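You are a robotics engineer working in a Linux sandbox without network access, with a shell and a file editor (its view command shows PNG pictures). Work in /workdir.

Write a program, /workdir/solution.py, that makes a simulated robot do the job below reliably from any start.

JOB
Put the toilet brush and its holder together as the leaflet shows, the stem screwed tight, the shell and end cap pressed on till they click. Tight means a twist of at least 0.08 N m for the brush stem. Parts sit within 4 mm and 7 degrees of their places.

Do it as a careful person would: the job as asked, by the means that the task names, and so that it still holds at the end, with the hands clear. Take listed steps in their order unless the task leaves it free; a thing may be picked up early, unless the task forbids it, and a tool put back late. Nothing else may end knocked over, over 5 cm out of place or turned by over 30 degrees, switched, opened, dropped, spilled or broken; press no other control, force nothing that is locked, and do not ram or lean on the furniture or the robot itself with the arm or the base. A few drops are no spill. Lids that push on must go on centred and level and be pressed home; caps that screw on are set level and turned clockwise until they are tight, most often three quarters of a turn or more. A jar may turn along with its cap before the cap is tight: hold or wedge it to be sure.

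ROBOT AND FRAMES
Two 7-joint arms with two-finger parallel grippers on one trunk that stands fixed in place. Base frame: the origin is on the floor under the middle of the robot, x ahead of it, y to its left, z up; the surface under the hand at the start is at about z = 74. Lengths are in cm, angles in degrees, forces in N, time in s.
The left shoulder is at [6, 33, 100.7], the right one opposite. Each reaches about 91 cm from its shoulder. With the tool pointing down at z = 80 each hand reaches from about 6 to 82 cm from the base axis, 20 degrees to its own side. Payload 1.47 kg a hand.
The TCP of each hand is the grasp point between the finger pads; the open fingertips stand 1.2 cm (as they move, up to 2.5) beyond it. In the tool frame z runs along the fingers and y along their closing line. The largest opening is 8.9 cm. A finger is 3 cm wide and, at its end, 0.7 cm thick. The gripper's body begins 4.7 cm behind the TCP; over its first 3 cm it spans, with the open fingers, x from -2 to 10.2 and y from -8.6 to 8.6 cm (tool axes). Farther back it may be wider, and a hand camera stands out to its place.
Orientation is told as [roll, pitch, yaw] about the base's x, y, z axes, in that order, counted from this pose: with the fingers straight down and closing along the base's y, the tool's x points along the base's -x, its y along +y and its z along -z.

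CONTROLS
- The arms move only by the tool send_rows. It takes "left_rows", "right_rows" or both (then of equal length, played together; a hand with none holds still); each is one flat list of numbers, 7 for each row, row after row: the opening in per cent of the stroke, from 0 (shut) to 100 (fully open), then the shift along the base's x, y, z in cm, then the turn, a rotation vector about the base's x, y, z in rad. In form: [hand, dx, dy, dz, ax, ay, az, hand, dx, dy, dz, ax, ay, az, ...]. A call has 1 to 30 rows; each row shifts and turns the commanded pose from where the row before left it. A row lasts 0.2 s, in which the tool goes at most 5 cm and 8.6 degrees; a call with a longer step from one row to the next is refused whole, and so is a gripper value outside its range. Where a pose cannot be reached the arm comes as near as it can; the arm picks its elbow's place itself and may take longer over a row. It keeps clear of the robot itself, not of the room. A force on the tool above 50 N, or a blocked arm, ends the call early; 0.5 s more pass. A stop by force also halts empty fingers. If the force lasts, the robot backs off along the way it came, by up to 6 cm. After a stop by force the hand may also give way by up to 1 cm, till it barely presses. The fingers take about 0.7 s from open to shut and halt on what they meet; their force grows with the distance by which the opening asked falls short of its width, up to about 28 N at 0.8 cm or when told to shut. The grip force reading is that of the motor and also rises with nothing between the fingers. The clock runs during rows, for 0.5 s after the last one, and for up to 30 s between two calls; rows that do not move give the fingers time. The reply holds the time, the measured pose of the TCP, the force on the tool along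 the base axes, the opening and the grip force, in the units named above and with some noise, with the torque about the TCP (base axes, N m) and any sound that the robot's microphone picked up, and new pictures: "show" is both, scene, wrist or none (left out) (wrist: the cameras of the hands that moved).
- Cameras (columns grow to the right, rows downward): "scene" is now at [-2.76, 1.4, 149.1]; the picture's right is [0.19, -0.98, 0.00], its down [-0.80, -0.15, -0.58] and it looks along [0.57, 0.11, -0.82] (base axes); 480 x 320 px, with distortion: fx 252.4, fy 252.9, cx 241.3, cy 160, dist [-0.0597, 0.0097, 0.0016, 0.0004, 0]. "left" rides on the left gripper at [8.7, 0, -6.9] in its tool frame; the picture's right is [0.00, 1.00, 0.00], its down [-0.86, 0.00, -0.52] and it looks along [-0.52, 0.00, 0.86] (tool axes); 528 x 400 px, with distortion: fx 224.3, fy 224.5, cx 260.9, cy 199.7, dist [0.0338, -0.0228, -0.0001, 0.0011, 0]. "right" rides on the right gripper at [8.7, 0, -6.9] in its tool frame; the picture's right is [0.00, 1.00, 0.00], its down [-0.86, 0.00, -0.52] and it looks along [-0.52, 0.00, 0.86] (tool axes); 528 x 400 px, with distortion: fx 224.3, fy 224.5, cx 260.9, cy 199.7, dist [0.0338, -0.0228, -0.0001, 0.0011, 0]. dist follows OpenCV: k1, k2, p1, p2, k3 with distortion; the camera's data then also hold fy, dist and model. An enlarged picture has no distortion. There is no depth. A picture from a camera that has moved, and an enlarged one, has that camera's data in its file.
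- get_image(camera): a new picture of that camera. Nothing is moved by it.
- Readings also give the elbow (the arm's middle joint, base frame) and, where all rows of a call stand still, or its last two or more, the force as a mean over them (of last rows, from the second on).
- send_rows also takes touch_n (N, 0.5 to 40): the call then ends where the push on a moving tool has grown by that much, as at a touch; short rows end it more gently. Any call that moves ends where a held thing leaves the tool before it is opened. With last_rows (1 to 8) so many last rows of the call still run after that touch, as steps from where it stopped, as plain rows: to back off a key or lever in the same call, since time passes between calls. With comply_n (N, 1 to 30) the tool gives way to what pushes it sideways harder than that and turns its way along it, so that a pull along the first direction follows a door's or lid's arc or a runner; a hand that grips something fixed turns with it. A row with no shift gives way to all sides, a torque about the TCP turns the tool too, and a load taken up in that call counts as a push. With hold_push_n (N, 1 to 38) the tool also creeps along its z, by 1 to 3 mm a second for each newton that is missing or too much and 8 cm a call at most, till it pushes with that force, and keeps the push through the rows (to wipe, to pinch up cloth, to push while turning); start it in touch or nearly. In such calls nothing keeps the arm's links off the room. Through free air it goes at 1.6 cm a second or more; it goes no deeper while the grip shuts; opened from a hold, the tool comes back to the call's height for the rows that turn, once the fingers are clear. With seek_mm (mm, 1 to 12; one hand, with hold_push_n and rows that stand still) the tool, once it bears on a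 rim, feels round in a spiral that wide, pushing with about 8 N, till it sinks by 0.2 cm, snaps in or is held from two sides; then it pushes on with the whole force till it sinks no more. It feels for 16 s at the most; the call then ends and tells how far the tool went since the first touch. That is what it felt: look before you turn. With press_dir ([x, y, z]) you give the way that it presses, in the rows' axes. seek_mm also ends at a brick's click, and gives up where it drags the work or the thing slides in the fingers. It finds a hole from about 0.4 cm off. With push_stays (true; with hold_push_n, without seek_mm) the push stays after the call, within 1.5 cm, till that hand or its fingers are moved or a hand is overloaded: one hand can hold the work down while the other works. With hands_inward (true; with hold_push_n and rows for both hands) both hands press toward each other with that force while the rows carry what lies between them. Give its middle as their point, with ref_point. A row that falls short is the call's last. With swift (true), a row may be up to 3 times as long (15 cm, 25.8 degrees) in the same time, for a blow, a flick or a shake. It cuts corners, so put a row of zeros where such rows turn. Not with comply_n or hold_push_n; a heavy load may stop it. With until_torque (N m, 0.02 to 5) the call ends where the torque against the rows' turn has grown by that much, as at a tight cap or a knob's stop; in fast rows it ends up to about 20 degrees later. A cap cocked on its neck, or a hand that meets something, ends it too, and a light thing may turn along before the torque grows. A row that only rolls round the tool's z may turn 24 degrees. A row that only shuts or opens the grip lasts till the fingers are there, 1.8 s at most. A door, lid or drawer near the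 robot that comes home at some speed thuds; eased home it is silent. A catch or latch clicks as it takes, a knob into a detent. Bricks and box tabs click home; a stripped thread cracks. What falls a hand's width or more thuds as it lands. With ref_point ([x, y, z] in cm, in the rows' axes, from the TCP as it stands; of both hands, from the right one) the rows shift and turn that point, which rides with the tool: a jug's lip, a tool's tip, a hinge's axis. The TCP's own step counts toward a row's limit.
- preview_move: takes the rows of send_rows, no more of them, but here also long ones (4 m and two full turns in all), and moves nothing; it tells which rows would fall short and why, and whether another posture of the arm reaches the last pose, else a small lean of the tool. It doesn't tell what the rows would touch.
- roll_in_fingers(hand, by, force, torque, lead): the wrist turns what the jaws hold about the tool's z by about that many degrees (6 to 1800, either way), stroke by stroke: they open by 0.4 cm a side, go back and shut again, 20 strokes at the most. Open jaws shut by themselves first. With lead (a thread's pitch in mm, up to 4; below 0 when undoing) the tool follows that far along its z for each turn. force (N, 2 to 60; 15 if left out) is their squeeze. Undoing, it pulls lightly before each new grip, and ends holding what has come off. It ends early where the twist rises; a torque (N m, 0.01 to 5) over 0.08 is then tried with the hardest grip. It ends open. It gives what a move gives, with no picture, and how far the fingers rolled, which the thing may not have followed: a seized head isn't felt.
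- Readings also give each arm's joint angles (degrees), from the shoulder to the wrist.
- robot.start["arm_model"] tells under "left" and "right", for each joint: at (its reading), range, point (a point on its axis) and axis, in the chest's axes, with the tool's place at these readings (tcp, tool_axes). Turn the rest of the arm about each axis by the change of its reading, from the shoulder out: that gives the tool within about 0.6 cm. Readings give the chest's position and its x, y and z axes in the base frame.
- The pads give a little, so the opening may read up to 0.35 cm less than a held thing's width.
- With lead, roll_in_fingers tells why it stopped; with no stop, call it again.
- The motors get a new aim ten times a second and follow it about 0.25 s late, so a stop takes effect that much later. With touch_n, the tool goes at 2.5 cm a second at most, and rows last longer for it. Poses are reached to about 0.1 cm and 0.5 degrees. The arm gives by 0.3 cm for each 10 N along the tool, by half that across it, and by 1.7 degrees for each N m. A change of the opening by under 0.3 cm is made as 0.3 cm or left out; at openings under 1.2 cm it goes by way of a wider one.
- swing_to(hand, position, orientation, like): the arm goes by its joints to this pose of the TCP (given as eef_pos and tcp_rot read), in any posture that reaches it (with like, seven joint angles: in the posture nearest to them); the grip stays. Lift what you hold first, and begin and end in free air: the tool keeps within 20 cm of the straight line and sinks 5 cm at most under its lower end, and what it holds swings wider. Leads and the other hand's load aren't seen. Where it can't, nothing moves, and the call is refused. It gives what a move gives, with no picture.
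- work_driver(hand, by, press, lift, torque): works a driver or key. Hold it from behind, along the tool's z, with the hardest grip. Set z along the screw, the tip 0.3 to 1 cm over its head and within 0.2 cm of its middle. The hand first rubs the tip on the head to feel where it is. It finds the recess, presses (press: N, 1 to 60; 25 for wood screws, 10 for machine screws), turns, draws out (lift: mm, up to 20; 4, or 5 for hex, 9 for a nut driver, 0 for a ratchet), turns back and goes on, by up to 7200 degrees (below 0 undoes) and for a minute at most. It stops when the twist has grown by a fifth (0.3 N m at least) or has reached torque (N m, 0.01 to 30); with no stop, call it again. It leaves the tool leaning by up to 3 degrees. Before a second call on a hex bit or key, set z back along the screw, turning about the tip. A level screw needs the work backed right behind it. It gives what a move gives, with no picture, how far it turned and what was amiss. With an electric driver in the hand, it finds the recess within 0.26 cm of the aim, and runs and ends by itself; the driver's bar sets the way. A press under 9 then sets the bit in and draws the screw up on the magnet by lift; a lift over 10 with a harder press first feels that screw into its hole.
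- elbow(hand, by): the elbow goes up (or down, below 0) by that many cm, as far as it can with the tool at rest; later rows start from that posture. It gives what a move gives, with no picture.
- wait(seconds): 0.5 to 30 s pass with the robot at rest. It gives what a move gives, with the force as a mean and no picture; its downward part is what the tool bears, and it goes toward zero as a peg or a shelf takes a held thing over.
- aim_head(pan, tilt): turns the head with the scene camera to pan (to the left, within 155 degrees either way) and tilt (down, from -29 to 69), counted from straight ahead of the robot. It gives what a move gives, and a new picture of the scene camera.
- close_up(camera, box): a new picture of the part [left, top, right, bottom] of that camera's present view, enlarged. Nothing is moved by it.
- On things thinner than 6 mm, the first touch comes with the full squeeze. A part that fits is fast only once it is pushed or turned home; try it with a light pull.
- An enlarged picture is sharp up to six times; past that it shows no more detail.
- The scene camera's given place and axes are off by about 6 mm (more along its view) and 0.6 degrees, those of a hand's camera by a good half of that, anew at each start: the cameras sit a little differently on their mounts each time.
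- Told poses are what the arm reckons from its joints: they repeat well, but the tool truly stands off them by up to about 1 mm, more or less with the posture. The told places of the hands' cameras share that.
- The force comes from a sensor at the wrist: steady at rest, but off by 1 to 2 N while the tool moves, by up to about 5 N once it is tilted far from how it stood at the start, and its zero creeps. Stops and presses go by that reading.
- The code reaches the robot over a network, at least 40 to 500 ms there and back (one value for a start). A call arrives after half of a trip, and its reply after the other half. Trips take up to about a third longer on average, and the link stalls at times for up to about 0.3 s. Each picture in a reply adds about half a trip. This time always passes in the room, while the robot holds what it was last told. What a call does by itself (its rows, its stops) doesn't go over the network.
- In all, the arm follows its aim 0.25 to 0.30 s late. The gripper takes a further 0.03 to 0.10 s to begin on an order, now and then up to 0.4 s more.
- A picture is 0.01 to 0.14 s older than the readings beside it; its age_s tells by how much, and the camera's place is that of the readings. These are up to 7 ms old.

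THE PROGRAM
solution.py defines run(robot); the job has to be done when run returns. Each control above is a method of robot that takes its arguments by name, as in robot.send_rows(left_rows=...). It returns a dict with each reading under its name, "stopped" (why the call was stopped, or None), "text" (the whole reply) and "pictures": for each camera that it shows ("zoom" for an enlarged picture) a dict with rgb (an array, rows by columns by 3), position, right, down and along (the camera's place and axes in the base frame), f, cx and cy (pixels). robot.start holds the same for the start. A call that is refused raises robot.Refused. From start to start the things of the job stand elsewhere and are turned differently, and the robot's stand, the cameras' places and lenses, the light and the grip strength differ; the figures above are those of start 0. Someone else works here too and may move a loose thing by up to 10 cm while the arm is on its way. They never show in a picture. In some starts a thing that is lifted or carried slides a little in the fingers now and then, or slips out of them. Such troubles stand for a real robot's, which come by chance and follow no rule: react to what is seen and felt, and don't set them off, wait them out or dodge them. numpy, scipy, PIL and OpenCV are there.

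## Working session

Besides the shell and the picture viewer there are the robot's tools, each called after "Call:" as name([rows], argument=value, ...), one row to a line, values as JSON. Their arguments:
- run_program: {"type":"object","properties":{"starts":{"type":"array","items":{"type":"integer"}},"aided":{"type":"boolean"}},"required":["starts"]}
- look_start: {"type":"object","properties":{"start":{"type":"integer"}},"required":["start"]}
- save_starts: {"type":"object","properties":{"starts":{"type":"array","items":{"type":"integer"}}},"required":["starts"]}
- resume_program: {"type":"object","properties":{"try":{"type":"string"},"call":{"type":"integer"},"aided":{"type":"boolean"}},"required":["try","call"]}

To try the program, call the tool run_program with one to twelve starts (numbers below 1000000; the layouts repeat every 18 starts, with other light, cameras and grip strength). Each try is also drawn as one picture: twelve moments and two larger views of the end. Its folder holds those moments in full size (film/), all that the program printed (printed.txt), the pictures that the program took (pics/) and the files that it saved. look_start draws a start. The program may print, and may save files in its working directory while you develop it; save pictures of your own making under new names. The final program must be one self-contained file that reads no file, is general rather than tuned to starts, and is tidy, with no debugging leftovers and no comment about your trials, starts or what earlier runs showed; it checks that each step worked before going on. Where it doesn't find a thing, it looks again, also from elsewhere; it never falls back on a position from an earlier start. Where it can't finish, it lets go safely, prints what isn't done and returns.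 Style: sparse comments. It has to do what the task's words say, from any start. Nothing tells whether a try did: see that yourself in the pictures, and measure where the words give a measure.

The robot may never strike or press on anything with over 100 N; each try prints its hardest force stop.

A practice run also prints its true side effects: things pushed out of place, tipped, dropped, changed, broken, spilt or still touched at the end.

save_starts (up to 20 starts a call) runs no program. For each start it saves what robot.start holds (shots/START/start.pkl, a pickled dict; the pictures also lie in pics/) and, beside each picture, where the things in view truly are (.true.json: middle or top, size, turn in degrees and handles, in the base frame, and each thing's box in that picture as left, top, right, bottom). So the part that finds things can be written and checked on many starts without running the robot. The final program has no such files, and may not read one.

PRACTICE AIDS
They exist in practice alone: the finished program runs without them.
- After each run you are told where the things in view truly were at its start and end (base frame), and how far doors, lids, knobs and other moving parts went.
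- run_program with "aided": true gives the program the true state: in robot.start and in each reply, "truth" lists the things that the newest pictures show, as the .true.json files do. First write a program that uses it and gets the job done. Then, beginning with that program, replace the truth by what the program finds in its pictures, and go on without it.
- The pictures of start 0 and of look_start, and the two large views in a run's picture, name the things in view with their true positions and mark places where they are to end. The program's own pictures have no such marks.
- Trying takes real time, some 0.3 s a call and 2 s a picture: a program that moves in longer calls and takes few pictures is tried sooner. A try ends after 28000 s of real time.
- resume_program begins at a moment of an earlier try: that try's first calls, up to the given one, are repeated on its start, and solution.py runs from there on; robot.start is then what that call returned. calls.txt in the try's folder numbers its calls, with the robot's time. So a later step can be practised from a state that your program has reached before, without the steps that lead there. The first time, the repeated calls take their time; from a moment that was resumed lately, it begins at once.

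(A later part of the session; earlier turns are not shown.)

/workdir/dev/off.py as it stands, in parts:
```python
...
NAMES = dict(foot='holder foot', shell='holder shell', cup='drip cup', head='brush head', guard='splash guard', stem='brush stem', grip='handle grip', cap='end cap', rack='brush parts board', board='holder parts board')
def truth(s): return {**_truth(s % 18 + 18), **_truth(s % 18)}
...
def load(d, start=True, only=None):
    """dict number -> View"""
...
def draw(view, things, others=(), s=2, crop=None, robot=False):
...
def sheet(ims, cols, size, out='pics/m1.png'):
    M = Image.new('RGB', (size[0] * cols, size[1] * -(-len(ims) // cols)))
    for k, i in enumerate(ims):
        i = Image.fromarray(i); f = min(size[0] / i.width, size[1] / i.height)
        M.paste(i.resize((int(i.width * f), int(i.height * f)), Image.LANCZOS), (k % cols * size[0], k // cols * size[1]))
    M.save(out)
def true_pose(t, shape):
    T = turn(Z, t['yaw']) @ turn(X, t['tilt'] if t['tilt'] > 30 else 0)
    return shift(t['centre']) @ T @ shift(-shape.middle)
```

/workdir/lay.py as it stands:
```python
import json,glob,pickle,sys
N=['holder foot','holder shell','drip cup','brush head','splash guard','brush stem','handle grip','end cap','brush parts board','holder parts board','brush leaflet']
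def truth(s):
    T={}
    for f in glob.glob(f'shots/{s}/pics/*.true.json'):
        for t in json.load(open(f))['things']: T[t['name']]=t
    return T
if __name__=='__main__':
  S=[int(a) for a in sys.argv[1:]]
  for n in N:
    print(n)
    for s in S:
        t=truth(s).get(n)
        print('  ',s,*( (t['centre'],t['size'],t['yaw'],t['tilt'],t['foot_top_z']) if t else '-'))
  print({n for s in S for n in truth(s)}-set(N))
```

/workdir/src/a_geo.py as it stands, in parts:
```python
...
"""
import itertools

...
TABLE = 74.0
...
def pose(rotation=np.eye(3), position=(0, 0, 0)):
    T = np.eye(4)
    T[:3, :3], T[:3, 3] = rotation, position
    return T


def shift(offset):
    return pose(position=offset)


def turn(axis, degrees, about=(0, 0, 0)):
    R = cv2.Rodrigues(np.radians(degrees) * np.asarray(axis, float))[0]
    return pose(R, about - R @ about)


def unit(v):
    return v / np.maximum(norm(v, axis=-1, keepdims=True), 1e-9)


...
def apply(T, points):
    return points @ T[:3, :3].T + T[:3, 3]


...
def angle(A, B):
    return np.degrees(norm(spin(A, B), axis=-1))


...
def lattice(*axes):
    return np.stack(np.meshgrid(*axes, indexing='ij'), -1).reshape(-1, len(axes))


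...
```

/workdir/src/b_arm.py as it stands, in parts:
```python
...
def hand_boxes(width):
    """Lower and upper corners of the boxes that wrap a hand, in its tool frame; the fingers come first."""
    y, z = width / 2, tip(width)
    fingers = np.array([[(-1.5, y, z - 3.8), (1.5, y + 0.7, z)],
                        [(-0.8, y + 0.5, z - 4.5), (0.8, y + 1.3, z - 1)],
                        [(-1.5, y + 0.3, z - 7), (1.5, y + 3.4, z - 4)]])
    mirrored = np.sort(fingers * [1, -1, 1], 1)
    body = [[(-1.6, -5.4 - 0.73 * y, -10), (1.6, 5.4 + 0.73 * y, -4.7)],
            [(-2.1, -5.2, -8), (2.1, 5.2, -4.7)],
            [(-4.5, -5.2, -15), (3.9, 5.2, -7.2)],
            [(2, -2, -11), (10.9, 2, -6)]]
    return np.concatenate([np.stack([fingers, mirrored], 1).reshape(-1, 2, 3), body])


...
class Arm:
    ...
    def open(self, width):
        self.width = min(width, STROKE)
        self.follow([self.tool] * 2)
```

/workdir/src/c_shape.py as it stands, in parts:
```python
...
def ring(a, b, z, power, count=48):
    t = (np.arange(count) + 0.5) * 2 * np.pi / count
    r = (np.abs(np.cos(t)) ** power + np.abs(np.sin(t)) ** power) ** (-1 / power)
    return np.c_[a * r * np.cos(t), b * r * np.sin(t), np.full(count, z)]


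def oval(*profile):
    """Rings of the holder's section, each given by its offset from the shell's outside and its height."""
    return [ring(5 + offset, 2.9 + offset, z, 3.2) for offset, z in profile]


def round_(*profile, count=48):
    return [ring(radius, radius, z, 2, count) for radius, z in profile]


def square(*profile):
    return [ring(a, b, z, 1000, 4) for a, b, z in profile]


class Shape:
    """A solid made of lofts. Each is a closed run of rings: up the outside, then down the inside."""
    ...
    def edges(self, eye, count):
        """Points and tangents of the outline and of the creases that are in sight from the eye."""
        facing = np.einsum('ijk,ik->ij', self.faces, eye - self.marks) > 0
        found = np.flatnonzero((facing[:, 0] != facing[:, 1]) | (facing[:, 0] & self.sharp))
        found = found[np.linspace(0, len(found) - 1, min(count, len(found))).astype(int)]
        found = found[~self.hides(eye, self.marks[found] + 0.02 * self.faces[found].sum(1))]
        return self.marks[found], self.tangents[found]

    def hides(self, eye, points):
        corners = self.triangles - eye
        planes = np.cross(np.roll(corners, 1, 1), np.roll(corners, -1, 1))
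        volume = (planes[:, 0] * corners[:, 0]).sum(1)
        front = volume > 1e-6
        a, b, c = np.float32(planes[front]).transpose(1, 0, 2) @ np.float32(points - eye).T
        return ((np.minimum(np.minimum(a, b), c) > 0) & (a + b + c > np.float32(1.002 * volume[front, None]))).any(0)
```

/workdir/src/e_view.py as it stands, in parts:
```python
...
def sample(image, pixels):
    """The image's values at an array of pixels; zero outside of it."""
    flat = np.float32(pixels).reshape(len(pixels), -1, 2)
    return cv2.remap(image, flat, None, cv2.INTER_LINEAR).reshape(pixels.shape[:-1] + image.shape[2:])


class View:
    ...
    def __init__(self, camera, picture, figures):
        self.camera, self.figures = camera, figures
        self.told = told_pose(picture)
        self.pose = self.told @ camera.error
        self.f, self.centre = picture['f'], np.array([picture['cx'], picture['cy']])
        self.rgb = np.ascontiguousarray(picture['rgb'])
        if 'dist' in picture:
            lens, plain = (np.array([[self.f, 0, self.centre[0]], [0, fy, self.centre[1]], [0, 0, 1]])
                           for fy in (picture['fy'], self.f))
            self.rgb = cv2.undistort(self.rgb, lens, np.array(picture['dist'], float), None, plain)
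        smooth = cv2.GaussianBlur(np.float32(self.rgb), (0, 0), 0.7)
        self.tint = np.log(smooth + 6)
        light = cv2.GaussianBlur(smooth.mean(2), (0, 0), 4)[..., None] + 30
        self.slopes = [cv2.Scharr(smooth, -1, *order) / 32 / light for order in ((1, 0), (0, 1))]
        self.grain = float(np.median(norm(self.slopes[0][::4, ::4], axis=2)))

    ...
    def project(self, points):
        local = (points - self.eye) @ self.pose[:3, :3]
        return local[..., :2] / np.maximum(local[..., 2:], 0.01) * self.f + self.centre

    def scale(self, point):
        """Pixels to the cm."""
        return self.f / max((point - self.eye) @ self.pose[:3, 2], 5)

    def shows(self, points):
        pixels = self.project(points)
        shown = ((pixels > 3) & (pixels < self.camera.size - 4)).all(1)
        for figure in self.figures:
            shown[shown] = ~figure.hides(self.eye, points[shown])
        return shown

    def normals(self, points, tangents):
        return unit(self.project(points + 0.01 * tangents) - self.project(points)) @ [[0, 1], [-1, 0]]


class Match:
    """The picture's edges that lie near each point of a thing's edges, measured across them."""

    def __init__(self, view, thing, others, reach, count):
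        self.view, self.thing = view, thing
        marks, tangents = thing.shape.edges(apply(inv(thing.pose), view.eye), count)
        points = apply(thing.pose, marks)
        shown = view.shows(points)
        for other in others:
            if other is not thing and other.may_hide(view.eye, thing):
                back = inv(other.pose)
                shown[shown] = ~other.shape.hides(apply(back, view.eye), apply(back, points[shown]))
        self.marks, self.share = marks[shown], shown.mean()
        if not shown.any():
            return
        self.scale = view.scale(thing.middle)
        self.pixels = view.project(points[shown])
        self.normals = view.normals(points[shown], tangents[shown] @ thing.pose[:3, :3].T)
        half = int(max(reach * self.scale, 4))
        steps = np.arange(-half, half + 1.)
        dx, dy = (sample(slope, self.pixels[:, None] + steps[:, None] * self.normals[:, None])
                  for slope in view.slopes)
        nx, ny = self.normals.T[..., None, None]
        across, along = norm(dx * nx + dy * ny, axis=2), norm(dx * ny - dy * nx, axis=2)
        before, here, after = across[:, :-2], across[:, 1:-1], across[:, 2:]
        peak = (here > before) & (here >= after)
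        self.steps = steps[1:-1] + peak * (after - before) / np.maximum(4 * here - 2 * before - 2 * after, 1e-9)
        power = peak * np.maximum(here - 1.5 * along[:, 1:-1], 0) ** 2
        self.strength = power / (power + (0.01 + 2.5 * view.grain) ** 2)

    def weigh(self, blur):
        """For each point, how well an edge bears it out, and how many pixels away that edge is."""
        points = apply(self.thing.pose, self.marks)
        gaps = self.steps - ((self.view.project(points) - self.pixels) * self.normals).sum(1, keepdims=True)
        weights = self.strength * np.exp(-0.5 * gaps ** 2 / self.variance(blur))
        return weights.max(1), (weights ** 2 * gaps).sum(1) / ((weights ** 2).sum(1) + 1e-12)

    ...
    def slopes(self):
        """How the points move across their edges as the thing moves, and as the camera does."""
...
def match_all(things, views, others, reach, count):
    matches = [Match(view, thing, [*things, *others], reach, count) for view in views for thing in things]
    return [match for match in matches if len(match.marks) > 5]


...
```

View /workdir/pics/m1.png

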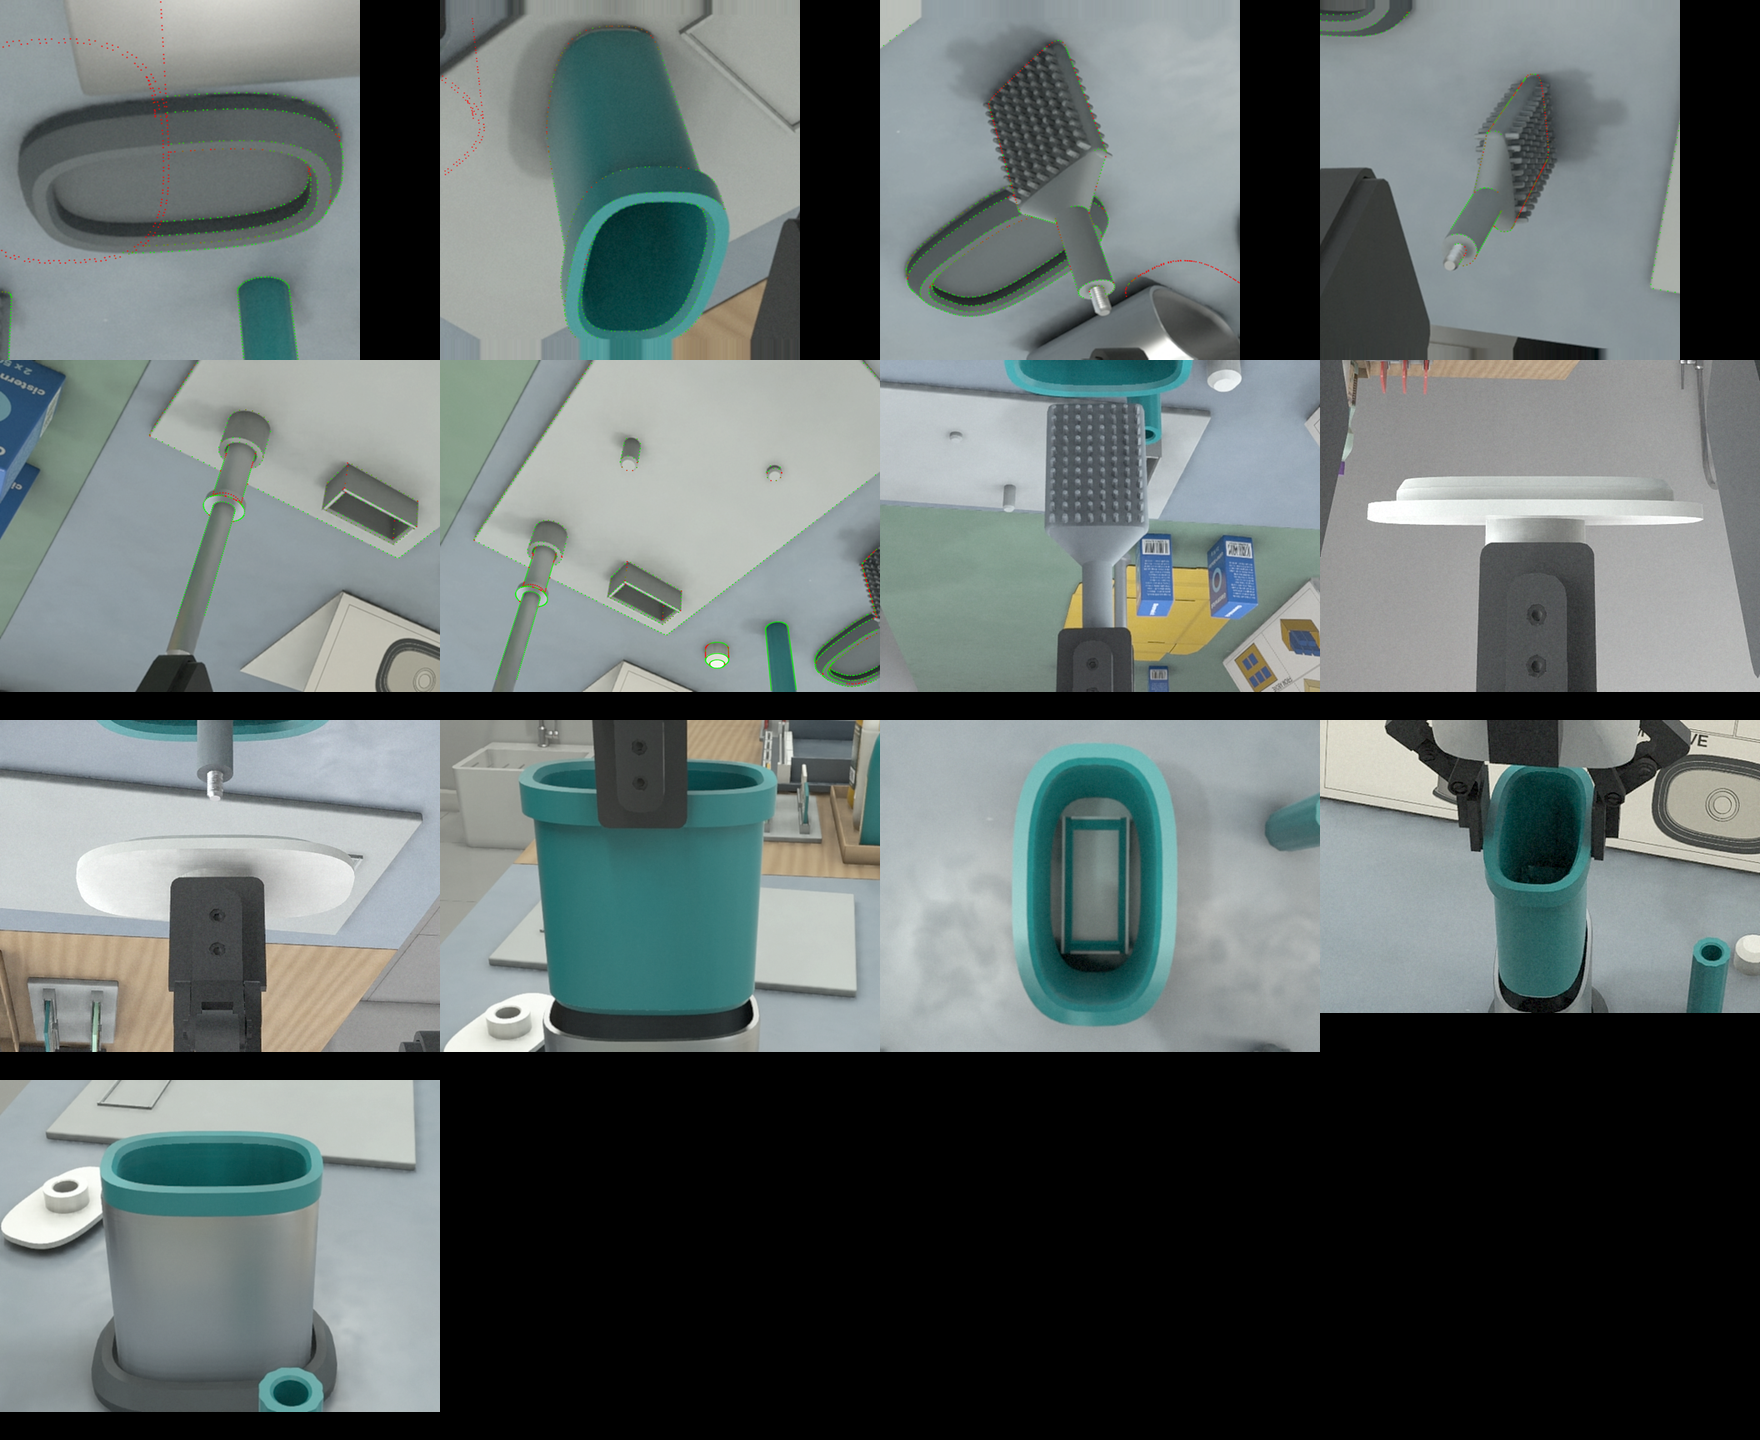

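```bash
cd /workdir; sed -i 's/z, 3.2) for offset/z, 3) for offset/' src/c_shape.py; cat > src/d_parts.py <<'E'

class Thing:
    """Something on the table; its pose is None till it has been found."""

    name = ''
    lofts = ()
    spacing = 0.2
    period = 180
    rests = (np.eye(4),)
    tint = None
    freedom = (2, 2, 1, 0.2, 0.2, 0.3)

    def __init__(self):
        self.shape = Shape(*self.lofts, spacing=self.spacing)
        self.pose = None

    @property
    def middle(self):
        return apply(self.pose, self.shape.middle)

    @property
    def skin(self):
        return apply(self.pose, self.shape.skin)

    def may_hide(self, eye, other):
        ray = other.middle - eye
        t = np.clip((self.middle - eye) @ ray / (ray @ ray), 0, 1)
        return norm(eye + t * ray - self.middle) < self.shape.radius + t * other.shape.radius


UPRIGHT, INVERTED, FLAT, ON_EDGE = np.eye(4), turn(X, 180), turn(X, 90), turn(Y, 90)


class Board(Thing):
    name = 'board'
    lofts = [square((0, 0, 0), (10, 15, 0), (10, 15, 0.8), (0, 0, 0.8))]
    spacing = 0.3
    freedom = (2, 2, 0.05, 0.002, 0.002, 0.3)


class Rack(Board):
    name = 'rack'
    lofts = Board.lofts + [
        np.add(round_((1.3, 0.8), (1.3, 3.3), (0.95, 3.3), (0.95, 0.8), count=24), (5.5, 10, 0)),
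        np.add(square((3, 1.3, 0.8), (3, 1.3, 3.2), (2.7, 1, 3.2), (2.7, 1, 0.8)), (-4, 10, 0)),
        np.add(round_((0, 0.8), (0.58, 0.8), (0.58, 3.2), (0, 3.2), count=16), (5, -1, 0)),
        np.add(round_((0, 0.8), (0.55, 0.8), (0.55, 1.3), (0, 1.3), count=16), (-4, -6, 0))]
    period = 360


class Foot(Thing):
    name = 'foot'
    lofts = [round_((0, 0.8), (0, 0)) + oval((1.4, 0), (1.4, 0.8), (0.8, 1.8), (0.3, 1.8), (0.06, 1.5), (0.06, 0.8))]


class Shell(Thing):
    name = 'shell'
    lofts = [oval((-0.1, 0), (0, 0.2), (0, 10.5), (-0.12, 10.5), (-0.3, 10.15), (-0.3, 0))]
    rests = FLAT, ON_EDGE, UPRIGHT


class Cup(Thing):
    name = 'cup'
    lofts = [oval((-0.6, 0), (-0.4, 0.3), (-0.4, 8.5), (0, 8.5), (0, 9.7), (-0.5, 9.7), (-0.7, 9.4), (-0.7, 0))]
    rests = UPRIGHT, turn(X, 87), turn(Y, 87), INVERTED


class Head(Thing):
    name = 'head'
    lofts = [[ring(a, b, z, 4) for a, b, z in ((0, 0, 0), (2.3, 0.3, 0), (2.48, 0.45, 0.3), (2.48, 0.45, 7.1))]
             + round_((0.7, 9), (0.7, 12.8), (0.28, 12.8), (0.28, 13.75), (0.2, 13.9), (0, 13.9))]
    rests = UPRIGHT, FLAT


class Guard(Thing):
    name = 'guard'
    lofts = [oval((-1, 0), (-0.8, 0.25), (-0.8, 0.65), (0, 0.65), (0, 1.05))
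             + round_((1.5, 1.05), (1.5, 2.35), (0.82, 2.35), (0.82, 0.25), (1, 0))]
    rests = UPRIGHT, INVERTED


class Stem(Thing):
    name = 'stem'
    lofts = [round_((0, 0), (0.79, 0), (0.79, 6.7), (1.1, 6.7), (1.1, 7), (0.6, 7), (0.6, 16.25), (0.45, 16.5),
                    (0, 16.5), count=32)]
    period = 0
    rests = UPRIGHT, FLAT


class Grip(Thing):
    name = 'grip'
    lofts = [round_((0.78, 0), (1.18, 0), (1.18, 8.5), (0.78, 8.5), (0.64, 8.35), (0.64, 0.15), count=32)]
    period = 0
    rests = UPRIGHT, FLAT


class Cap(Thing):
    name = 'cap'
    lofts = [round_((0.8, 0), (1.25, 0), (1.25, 1.5), (0.8, 2), (0, 2), (0, 1), (0.62, 1), (0.62, 0.2), count=32)]
    spacing = 0.1
    period = 0
    rests = UPRIGHT, INVERTED, FLAT

E
cat > dev/env.py <<'E'
import os; os.environ['OMP_NUM_THREADS'] = os.environ['OPENBLAS_NUM_THREADS'] = '1'
import glob
for f in sorted(glob.glob('/workdir/src/*.py')) + ['/workdir/dev/off.py']: exec(compile(open(f).read(), f, 'exec'))
cv2.setNumThreads(1)
SETS = sorted(glob.glob('runs/01[67]_start*'), key=lambda d: int(d.split('start')[1]) % 18)
def num(d): return int(d.split('start')[1])
def short(t): return type(t).__name__.lower()
E
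cat > dev/t1.py <<'E'
exec(open('dev/env.py').read())
TH = [k() for k in (Foot, Shell, Cup, Head, Guard, Stem, Grip, Cap, Rack, Board)]
tints = {t.name: [] for t in TH}
for d in SETS:
    V, cams = load(d); T = truth(num(d)); views = list(V.values())
    th = [t for t in TH if NAMES[t.name] in T]
    for t in th: t.pose = true_pose(T[NAMES[t.name]], t.shape)
    t0 = time.time(); fit(th, views, blurs=(.6, .4, .2, .08, .03), count=150, calibrate=True); dt = time.time() - t0
    E = np.array([t.middle - T[NAMES[t.name]]['centre'] for t in th[:8]])
    g = lattice(np.arange(30, 60., 1), np.arange(0, 30., 1), [74.])
    out = []
    for c in cams.values():
        m = np.array([np.median(sample(v.tint, v.project(g[v.shows(g)])), 0) for v in views if v.camera is c and v.shows(g).sum() > 200]); c.table_tint = np.median(m, 0)
        out.append(f'{np.exp(c.table_tint).round()} sd{m.mean(1).std():.2f}')
    print(num(d) % 18, f'{dt:.1f}s mean', E.mean(0), 'max', np.abs(E - E.mean(0)).max(0), *out)
    for t in th:
        for v in views:
            P = t.skin[:200]; P = P[v.shows(P)]
            if len(P) > 100: x = np.median(sample(v.tint, v.project(P)) - v.camera.table_tint, 0); tints[t.name].append([x.mean(), x[1] - x[0], x[2] - x[1]])
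for k, v in tints.items(): print(k, np.percentile(v, 5, 0), np.median(v, 0), np.percentile(v, 95, 0))
V, cams = load('runs/004_start0'); print(list(V))
sheet([draw(v, [], robot=True) for v in list(V.values())[0:1] + list(V.values())[3:11]], 3, (528, 400))
E
python dev/t1.py
```

```text
0 1.5s mean [-0.08  0.11  0.13] max [0.06 0.13 0.19] [113. 124. 126.] sd0.07 [116. 126. 128.] sd0.08 [121. 133. 135.] sd0.09
1 1.6s mean [ 0.01 -0.03  0.1 ] max [0.12 0.08 0.1 ] [136. 147. 157.] sd0.06 [122. 140. 156.] sd0.05 [143. 157. 169.] sd0.11
2 1.6s mean [-0.    0.16 -0.02] max [0.12 0.07 0.13] [102. 109. 116.] sd0.06 [113. 120. 128.] sd0.07 [104. 115. 122.] sd0.13
3 1.5s mean [-0.05  0.02 -0.02] max [0.1  0.14 0.11] [124. 143. 161.] sd0.04 [124. 137. 152.] sd0.05 [138. 150. 165.] sd0.05
4 1.6s mean [-0.1  -0.06 -0.01] max [0.08 0.08 0.18] [109. 125. 139.] sd0.04 [105. 111. 120.] sd0.07 [132. 145. 159.] sd0.10
5 1.6s mean [-0.02  0.08  0.05] max [0.11 0.08 0.26] [131. 146. 149.] sd0.09 [136. 144. 144.] sd0.07 [159. 177. 186.] sd0.02
6 1.7s mean [ 0.06 -0.12  0.05] max [0.13 0.16 0.14] [111. 128. 138.] sd0.07 [128. 145. 157.] sd0.05 [129. 143. 147.] sd0.05
7 1.6s mean [-0.03 -0.05  0.09] max [0.03 0.2  0.19] [148. 159. 170.] sd0.06 [148. 162. 175.] sd0.05 [146. 156. 170.] sd0.10
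8 1.8s mean [-0.01  0.13  0.03] max [0.1  0.06 0.15] [111. 124. 135.] sd0.09 [119. 128. 137.] sd0.05 [129. 143. 152.] sd0.07
9 1.3s mean [0.04 0.08 0.08] max [0.09 0.12 0.1 ] [110. 120. 126.] sd0.04 [104. 114. 121.] sd0.02 [116. 131. 142.] sd0.06
10 1.7s mean [-0.14 -0.05 -0.03] max [0.13 0.11 0.19] [106. 114. 119.] sd0.06 [ 96. 110. 118.] sd0.08 [100. 107. 114.] sd0.08
12 1.6s mean [0.17 0.09 0.31] max [0.43 0.37 1.21] [113. 124. 134.] sd0.06 [112. 124. 133.] sd0.05 [113. 126. 129.] sd0.09
13 1.7s mean [-0.03  0.04  0.08] max [0.17 0.09 0.19] [ 98. 113. 129.] sd0.08 [ 94. 108. 123.] sd0.06 [102. 118. 133.] sd0.07
14 1.3s mean [ 0.03 -0.05  0.14] max [0.09 0.06 0.11] [123. 140. 156.] sd0.05 [119. 124. 129.] sd0.03 [105. 120. 132.] sd0.11
15 1.6s mean [-0.04 -0.06  0.12] max [0.07 0.06 0.12] [135. 150. 161.] sd0.08 [145. 153. 158.] sd0.07 [141. 156. 168.] sd0.07
foot [-0.72 -0.02 -0.04] [-0.54 -0.01 -0.02] [-0.42  0.01 -0.01]
shell [-0.21 -0.08 -0.09] [ 0.22 -0.06 -0.05] [ 0.41 -0.04 -0.02]
cup [-0.9   0.38 -0.07] [-0.67  0.56 -0.05] [-0.39  0.75 -0.02]
head [-0.8  -0.03 -0.05] [-0.51 -0.01 -0.03] [-0.19  0.02 -0.01]
guard [ 0.29 -0.09 -0.1 ] [ 0.45 -0.08 -0.09] [ 0.55 -0.06 -0.06]
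stem [-0.45 -0.06 -0.08] [-0.26 -0.03 -0.06] [ 0.   -0.   -0.04]
grip [-0.88  0.34 -0.06] [-0.7   0.63 -0.03] [-0.34  0.88 -0.  ]
cap [ 0.07 -0.08 -0.1 ] [ 0.26 -0.07 -0.07] [ 0.42 -0.04 -0.05]
rack [-0.03 -0.07 -0.08] [ 0.14 -0.05 -0.07] [ 0.24 -0.04 -0.06]
board [-0.02 -0.07 -0.09] [ 0.12 -0.05 -0.07] [ 0.26 -0.03 -0.05]
['0scene', '0left', '0right', 6, 7, 8, 10, 13, 14, 15, 16, 17, 18, 19, 20, 22, 23, 24, 25]
```

```bash
cd /workdir; cat > /tmp/a.py <<'E'
exec(open('dev/env.py').read())
V, cams = load('runs/004_start0')
sheet([draw(V[k], [], robot=True, s=1) for k in ('0scene', '0left', 6, 13, 15, 17, 19, 22, 24)], 3, (528, 400))
E
python /tmp/a.py
```

```text
(no output)
```

View /workdir/pics/m1.png

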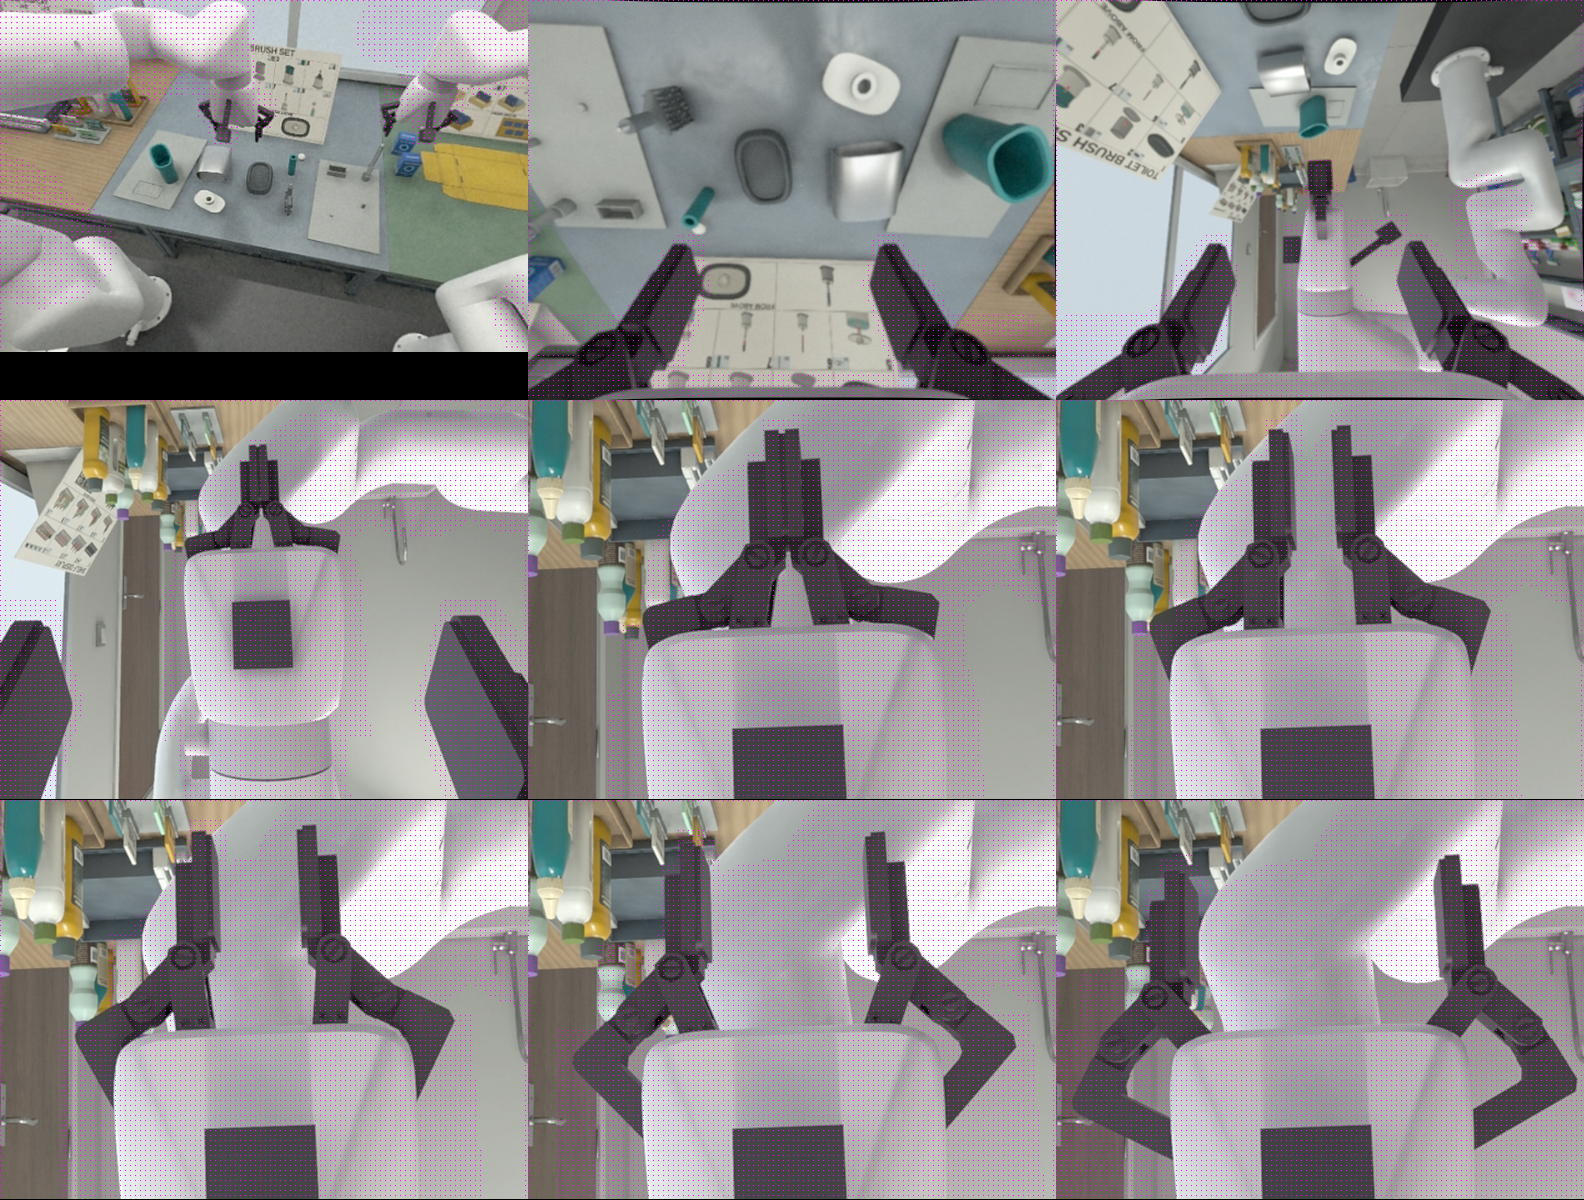

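```bash
cd /workdir; cat > ed.py <<'E'
import sys
def sub(f, a, b, n=1):
    s = open(f).read()
    assert s.count(a) >= 1, ('missing', f, a[:60])
    assert n == 0 or s.count(a) == n, ('count', s.count(a), f, a[:60])
    open(f, 'w').write(s.replace(a, b))
def cut(f, a, b, new):
    s = open(f).read(); assert s.count(a) == 1, ('start', s.count(a), a); i = s.index(a); j = s.index(b, i + 1) if b else len(s)
    open(f, 'w').write(s[:i] + new + s[j:])
G, A, S, P, V, F, M, J = ['/workdir/src/%s.py' % n for n in ('a_geo', 'b_arm', 'c_shape', 'd_parts', 'e_view', 'f_find', 'g_move', 'h_job')]
E
python - <<'E'
from ed import *
sub(A, "[(-1.5, y + 0.3, z - 7), (1.5, y + 3.4, z - 4)]", "[(-1.2, y + 0.3, z - 7), (1.2, y + 3.2, z - 4.2)]")
sub(A, "[[(-1.6, -5.4 - 0.73 * y, -10), (1.6, 5.4 + 0.73 * y, -4.7)],", "[[(-1.2, -5.4 - 0.73 * y, -10), (1.2, 5.4 + 0.73 * y, z - 6.2)],")
sub(A, "[(2, -2, -11), (10.9, 2, -6)]", "[(2, -2, -12), (11.2, 2, -5.5)]")
sub(P, "    tint = None\n", "    tint = METAL\n")
sub(P, "\nclass Thing:", '''
# Mean and spread of log brightness, green over red and blue over green, each against the table's.
METAL = (0, -0.05, -0.05), (0.6, 0.05, 0.05)
DARK = (-0.6, 0, -0.02), (0.27, 0.08, 0.08)
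TEAL = (-0.7, 0.75, -0.04), (0.6, 0.35, 0.12)
WHITE = (0.4, -0.08, -0.08), (0.25, 0.06, 0.06)


class Thing:''')
for n, c in dict(foot='DARK', head='DARK', cup='TEAL', grip='TEAL', guard='WHITE', cap='WHITE').items(): sub(P, f"    name = '{n}'\n", f"    name = '{n}'\n    tint = {c}\n")
sub(V, "self.tint = np.log(smooth + 6)", "self.tint = cv2.transform(np.log(smooth + 6), np.array([[1 / 3] * 3, [-1, 1, 0], [0, -1, 1]]))")
sub(V, "self.grain = float(np.median(norm(self.slopes[0][::4, ::4], axis=2)))", "self.faint = 0.01 + 2.5 * float(np.median(norm(self.slopes[0][::4, ::4], axis=2)))")
sub(V, "(0.01 + 2.5 * view.grain) ** 2", "view.faint ** 2")
sub(V, "\n\nclass Match:", '''
    def likeness(self, tint, points):
        """How well the picture's colour at the points agrees with a tint."""
        off = (sample(self.tint, self.project(points)) - self.camera.table_tint - tint[0]) / tint[1]
        return np.exp(-0.5 * (off ** 2).sum(-1))

    def edge_field(self, blur):
        """The direction of the edges round each pixel, as a vector at twice their angle."""
        dx, dy = self.slopes
        xx, xy, yy = (dx * dx).sum(2), (dx * dy).sum(2), (dy * dy).sum(2)
        power = cv2.dilate(xx + yy, np.ones((3, 3))) + self.faint ** 2
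        return blur * cv2.GaussianBlur(np.dstack([xx - yy, 2 * xy]) / power[..., None], (0, 0), blur)


class Match:''')
E
cat > src/f_find.py <<'E'

def evidence(thing, views, others):
    """How well the views bear out the thing's pose, from 0 to 1."""
    total, weight = 0, 0.1
    for match in match_all([thing], views, others, 0.1, 200):
        inside = apply(thing.pose, thing.shape.skin[:150])
        inside = inside[match.view.shows(inside)]
        colour = match.view.likeness(thing.tint, inside).mean() if len(inside) else 0
        total += match.share * match.weigh(0.03)[0].mean() * min(1, 0.4 + 1.5 * colour)
        weight += match.share
    return total / weight


def guesses(thing, rest, views, area, floor):
    """Poses of a thing resting in the given way somewhere in the area, the likeliest first."""
    shape = thing.shape
    step = 0.4 + 0.04 * shape.radius
    spots = lattice(*[np.arange(low, high, step) for low, high in area], [0.])
    spots[:, 2] = floor(spots) - apply(rest, shape.skin - shape.middle)[:, 2].min()
    shown = np.array([view.shows(spots) for view in views])
    probes = spots[:, None] + 0.5 * apply(rest, shape.skin[:6] - shape.middle)
    colour = (shown * [view.likeness(thing.tint, probes).mean(1) for view in views]).sum(0) / (shown.sum(0) + 0.1)
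    spots, shown, colour = spots[colour > 0.3], shown[:, colour > 0.3], colour[colour > 0.3]
    if not len(spots):
        return
    fields = [view.edge_field(0.55 * step * view.scale(spots[seen].mean(0))) if seen.any() else None
              for view, seen in zip(views, shown)]
    period = thing.period if abs(rest[2, 2]) > 0.99 else 360
    turns = [turn(Z, yaw) @ rest for yaw in np.arange(0, period + 1e-6, np.degrees(1.4 * step / shape.radius))]
    scores = np.zeros((len(turns), len(spots)))
    cells = np.floor((spots[:, :2] - spots[:, :2].min(0)) / 14) @ [100, 1]
    for cell, (view, field, seen) in itertools.product(np.unique(cells), zip(views, fields, shown)):
        chosen = np.flatnonzero((cells == cell) & seen)
        if len(chosen):
            for score, T in zip(scores, turns):
                score[chosen] += template_score(shape, T[:3, :3], spots[chosen], view, field)
    scores *= (1 + colour) / (shown.sum(0) + 1)
    while scores.max() > 0:
        best, spot = np.unravel_index(scores.argmax(), scores.shape)
        yield shift(spots[spot]) @ turns[best] @ shift(-shape.middle)
        scores[np.ix_(angle(turns[best], np.array(turns)) < 25, norm(spots - spots[spot], axis=1) < 2.5 * step)] = 0


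def template_score(shape, R, spots, view, field):
    """How well the edges of the shape, turned by R, agree with the view's at each of some nearby spots."""
    centre = spots.mean(0)
    marks, tangents = shape.template(tuple(np.round(5 * unit(view.eye - centre) @ R)))
    marks = marks @ R.T
    nx, ny = view.normals(centre + marks, tangents @ R.T).T
    axes = view.pose[:3, :3]
    x, y, z = np.float32((spots - view.eye) @ axes).T[..., None] + np.float32(marks @ axes).T[:, None]
    z = np.float32(view.f) / z
    u, v = np.float32(view.centre)
    found = cv2.remap(field, x * z + u, y * z + v, cv2.INTER_NEAREST)
    return found.reshape(len(spots), -1) @ np.float32(np.c_[nx * nx - ny * ny, 2 * nx * ny]).ravel() / len(marks)

E
python - <<'E'
from ed import *
sub(S, "    def hides(self, eye, points):", '''    @functools.cache
    def template(self, direction):
        """A few edge points about the middle, as seen from that direction."""
        marks, tangents = self.edges(self.middle + 50 * unit(np.array(direction)), 70)
        return marks - self.middle, tangents

    def hides(self, eye, points):''')
sub(G, "import itertools", "import functools\nimport itertools")
E
cat > dev/t2.py <<'E'
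exec(open('dev/env.py').read())
TH = [k() for k in (Rack, Board, Cup, Foot, Guard, Grip, Cap, Head, Shell, Stem)]
for d in SETS[int(sys.argv[1])::int(sys.argv[2])]:
    V, cams = load(d); T = truth(num(d)); W = list(V.values()); views = W[1:3] + W[3:15:2] + W[16:]
    g = lattice(np.arange(30, 60., 1), np.arange(0, 30., 1), [74.])
    for c in cams.values(): c.table_tint = np.median(np.concatenate([sample(v.tint, v.project(g))[v.shows(g)] for v in views if v.camera is c]), 0)
    for t in TH: t.pose = None
    def floor(P):
        z = np.full(len(P), TABLE)
        for b in TH[:2]:
            if b.pose is not None and b is not t: z[(np.abs(apply(inv(b.pose), P)[:, :2]) < (10, 15)).all(1)] = TABLE + .8
        return z
    print('layout', num(d) % 18)
    for i, t in enumerate(TH):
        t0 = time.time(); res = []
        for k, rest in enumerate(t.rests):
            for n, G in enumerate(itertools.islice(guesses(t, rest, views, ((15, 85), (-42, 68)), floor), 4)):
                t.pose = G; fit([t], views, TH[:i], blurs=(.5, .25, .1, .04), count=100)
                res.append((evidence(t, views, TH[:i]), k, n, norm(t.middle - T[NAMES[t.name]]['centre']) if NAMES[t.name] in T else -1, t.pose))
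        res.sort(key=lambda r: -r[0]); t.pose = res[0][4]
        far = [r for r in res if r[3] > 2][:1]
        print(f'  {t.name:6s} {time.time() - t0:4.1f}s', ' | '.join('%.2f r%d n%d d%.1f' % r[:4] for r in res[:3] + far), 'BAD' if res[0][3] > .5 else '')
        if i in (3, 5): fit(TH[:i + 1], W, calibrate=True, count=100, blurs=(.6, .3, .15, .05))
E
python dev/t2.py 0 15 > /tmp/o1 & python dev/t2.py 5 15 > /tmp/o2; wait; cat /tmp/o1 /tmp/o2
```

```text
layout 0
  rack    2.7s 0.53 r0 n0 d0.2 | 0.41 r0 n2 d0.2 | 0.32 r0 n1 d3.2 | 0.32 r0 n1 d3.2 
  board   1.7s 0.68 r0 n0 d0.2 | 0.53 r0 n1 d61.4 | 0.48 r0 n2 d61.3 | 0.53 r0 n1 d61.4 
  cup     3.4s 0.61 r0 n0 d0.2 | 0.55 r3 n0 d0.3 | 0.54 r0 n1 d0.5 | 0.15 r2 n3 d2.1 
  foot    1.1s 0.65 r0 n0 d0.5 | 0.65 r0 n1 d0.5 | 0.54 r0 n2 d1.1 BAD
  guard   3.0s 0.79 r0 n2 d0.1 | 0.79 r0 n1 d0.1 | 0.79 r0 n0 d0.1 
  grip    1.8s 0.70 r0 n0 d0.2 | 0.34 r1 n0 d40.4 | 0.27 r0 n1 d40.2 | 0.34 r1 n0 d40.4 
layout 5
  rack    3.1s 0.67 r0 n0 d0.1 | 0.44 r0 n1 d0.2 | 0.32 r0 n2 d3.7 | 0.32 r0 n2 d3.7 
  board   1.9s 0.77 r0 n0 d63.0 | 0.47 r0 n1 d63.2 | 0.39 r0 n2 d63.6 | 0.77 r0 n0 d63.0 BAD
  cup     3.1s 0.58 r0 n0 d0.2 | 0.57 r0 n1 d0.3 | 0.50 r0 n3 d0.8 | 0.14 r1 n3 d3.4 
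  foot    1.3s 0.65 r0 n0 d0.7 | 0.60 r0 n2 d0.5 | 0.53 r0 n1 d1.2 BAD
  guard   2.5s 0.79 r0 n1 d0.2 | 0.79 r0 n2 d0.2 | 0.79 r0 n0 d0.2 | 0.28 r1 n3 d10.2 
  grip    1.8s 0.71 r0 n0 d0.2 | 0.38 r1 n1 d51.7 | 0.36 r1 n2 d51.6 | 0.38 r1 n1 d51.7 Traceback (most recent call last):
  File "/workdir/dev/t2.py", line 17, in <module>
    for n, G in enumerate(itertools.islice(guesses(t, rest, views, ((15, 85), (-42, 68)), floor), 4)):
                ~~~~~~~~~^^^^^^^^^^^^^^^^^^^^^^^^^^^^^^^^^^^^^^^^^^^^^^^^^^^^^^^^^^^^^^^^^^^^^^^^^^^^
  File "/workdir/src/f_find.py", line 22, in guesses
    colour = (shown * [view.likeness(thing.tint, probes).mean(1) for view in views]).sum(0) / (shown.sum(0) + 0.1)
                       ~~~~~~~~~~~~~^^^^^^^^^^^^^^^^^^^^
  File "/workdir/src/e_view.py", line 66, in likeness
    off = (sample(self.tint, self.project(points)) - self.camera.table_tint - tint[0]) / tint[1]
           ~~~~~~^^^^^^^^^^^^^^^^^^^^^^^^^^^^^^^^^
  File "/workdir/src/e_view.py", line 20, in sample
    return cv2.remap(image, flat, None, cv2.INTER_LINEAR).reshape(pixels.shape[:-1] + image.shape[2:])
           ~~~~~~~~~^^^^^^^^^^^^^^^^^^^^^^^^^^^^^^^^^^^^^
cv2.error: OpenCV(4.12.0) /io/opencv/modules/imgproc/src/imgwarp.cpp:1713: error: (-215:Assertion failed) dst.cols < SHRT_MAX && dst.rows < SHRT_MAX && src.cols < SHRT_MAX && src.rows < SHRT_MAX in function 'remap'

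Traceback (most recent call last):
  File "/workdir/dev/t2.py", line 17, in <module>
    for n, G in enumerate(itertools.islice(guesses(t, rest, views, ((15, 85), (-42, 68)), floor), 4)):
                ~~~~~~~~~^^^^^^^^^^^^^^^^^^^^^^^^^^^^^^^^^^^^^^^^^^^^^^^^^^^^^^^^^^^^^^^^^^^^^^^^^^^^
  File "/workdir/src/f_find.py", line 22, in guesses
    colour = (shown * [view.likeness(thing.tint, probes).mean(1) for view in views]).sum(0) / (shown.sum(0) + 0.1)
                       ~~~~~~~~~~~~~^^^^^^^^^^^^^^^^^^^^
  File "/workdir/src/e_view.py", line 66, in likeness
    off = (sample(self.tint, self.project(points)) - self.camera.table_tint - tint[0]) / tint[1]
           ~~~~~~^^^^^^^^^^^^^^^^^^^^^^^^^^^^^^^^^
  File "/workdir/src/e_view.py", line 20, in sample
    return cv2.remap(image, flat, None, cv2.INTER_LINEAR).reshape(pixels.shape[:-1] + image.shape[2:])
           ~~~~~~~~~^^^^^^^^^^^^^^^^^^^^^^^^^^^^^^^^^^^^^
cv2.error: OpenCV(4.12.0) /io/opencv/modules/imgproc/src/imgwarp.cpp:1713: error: (-215:Assertion failed) dst.cols < SHRT_MAX && dst.rows < SHRT_MAX && src.cols < SHRT_MAX && src.rows < SHRT_MAX in function 'remap'
```

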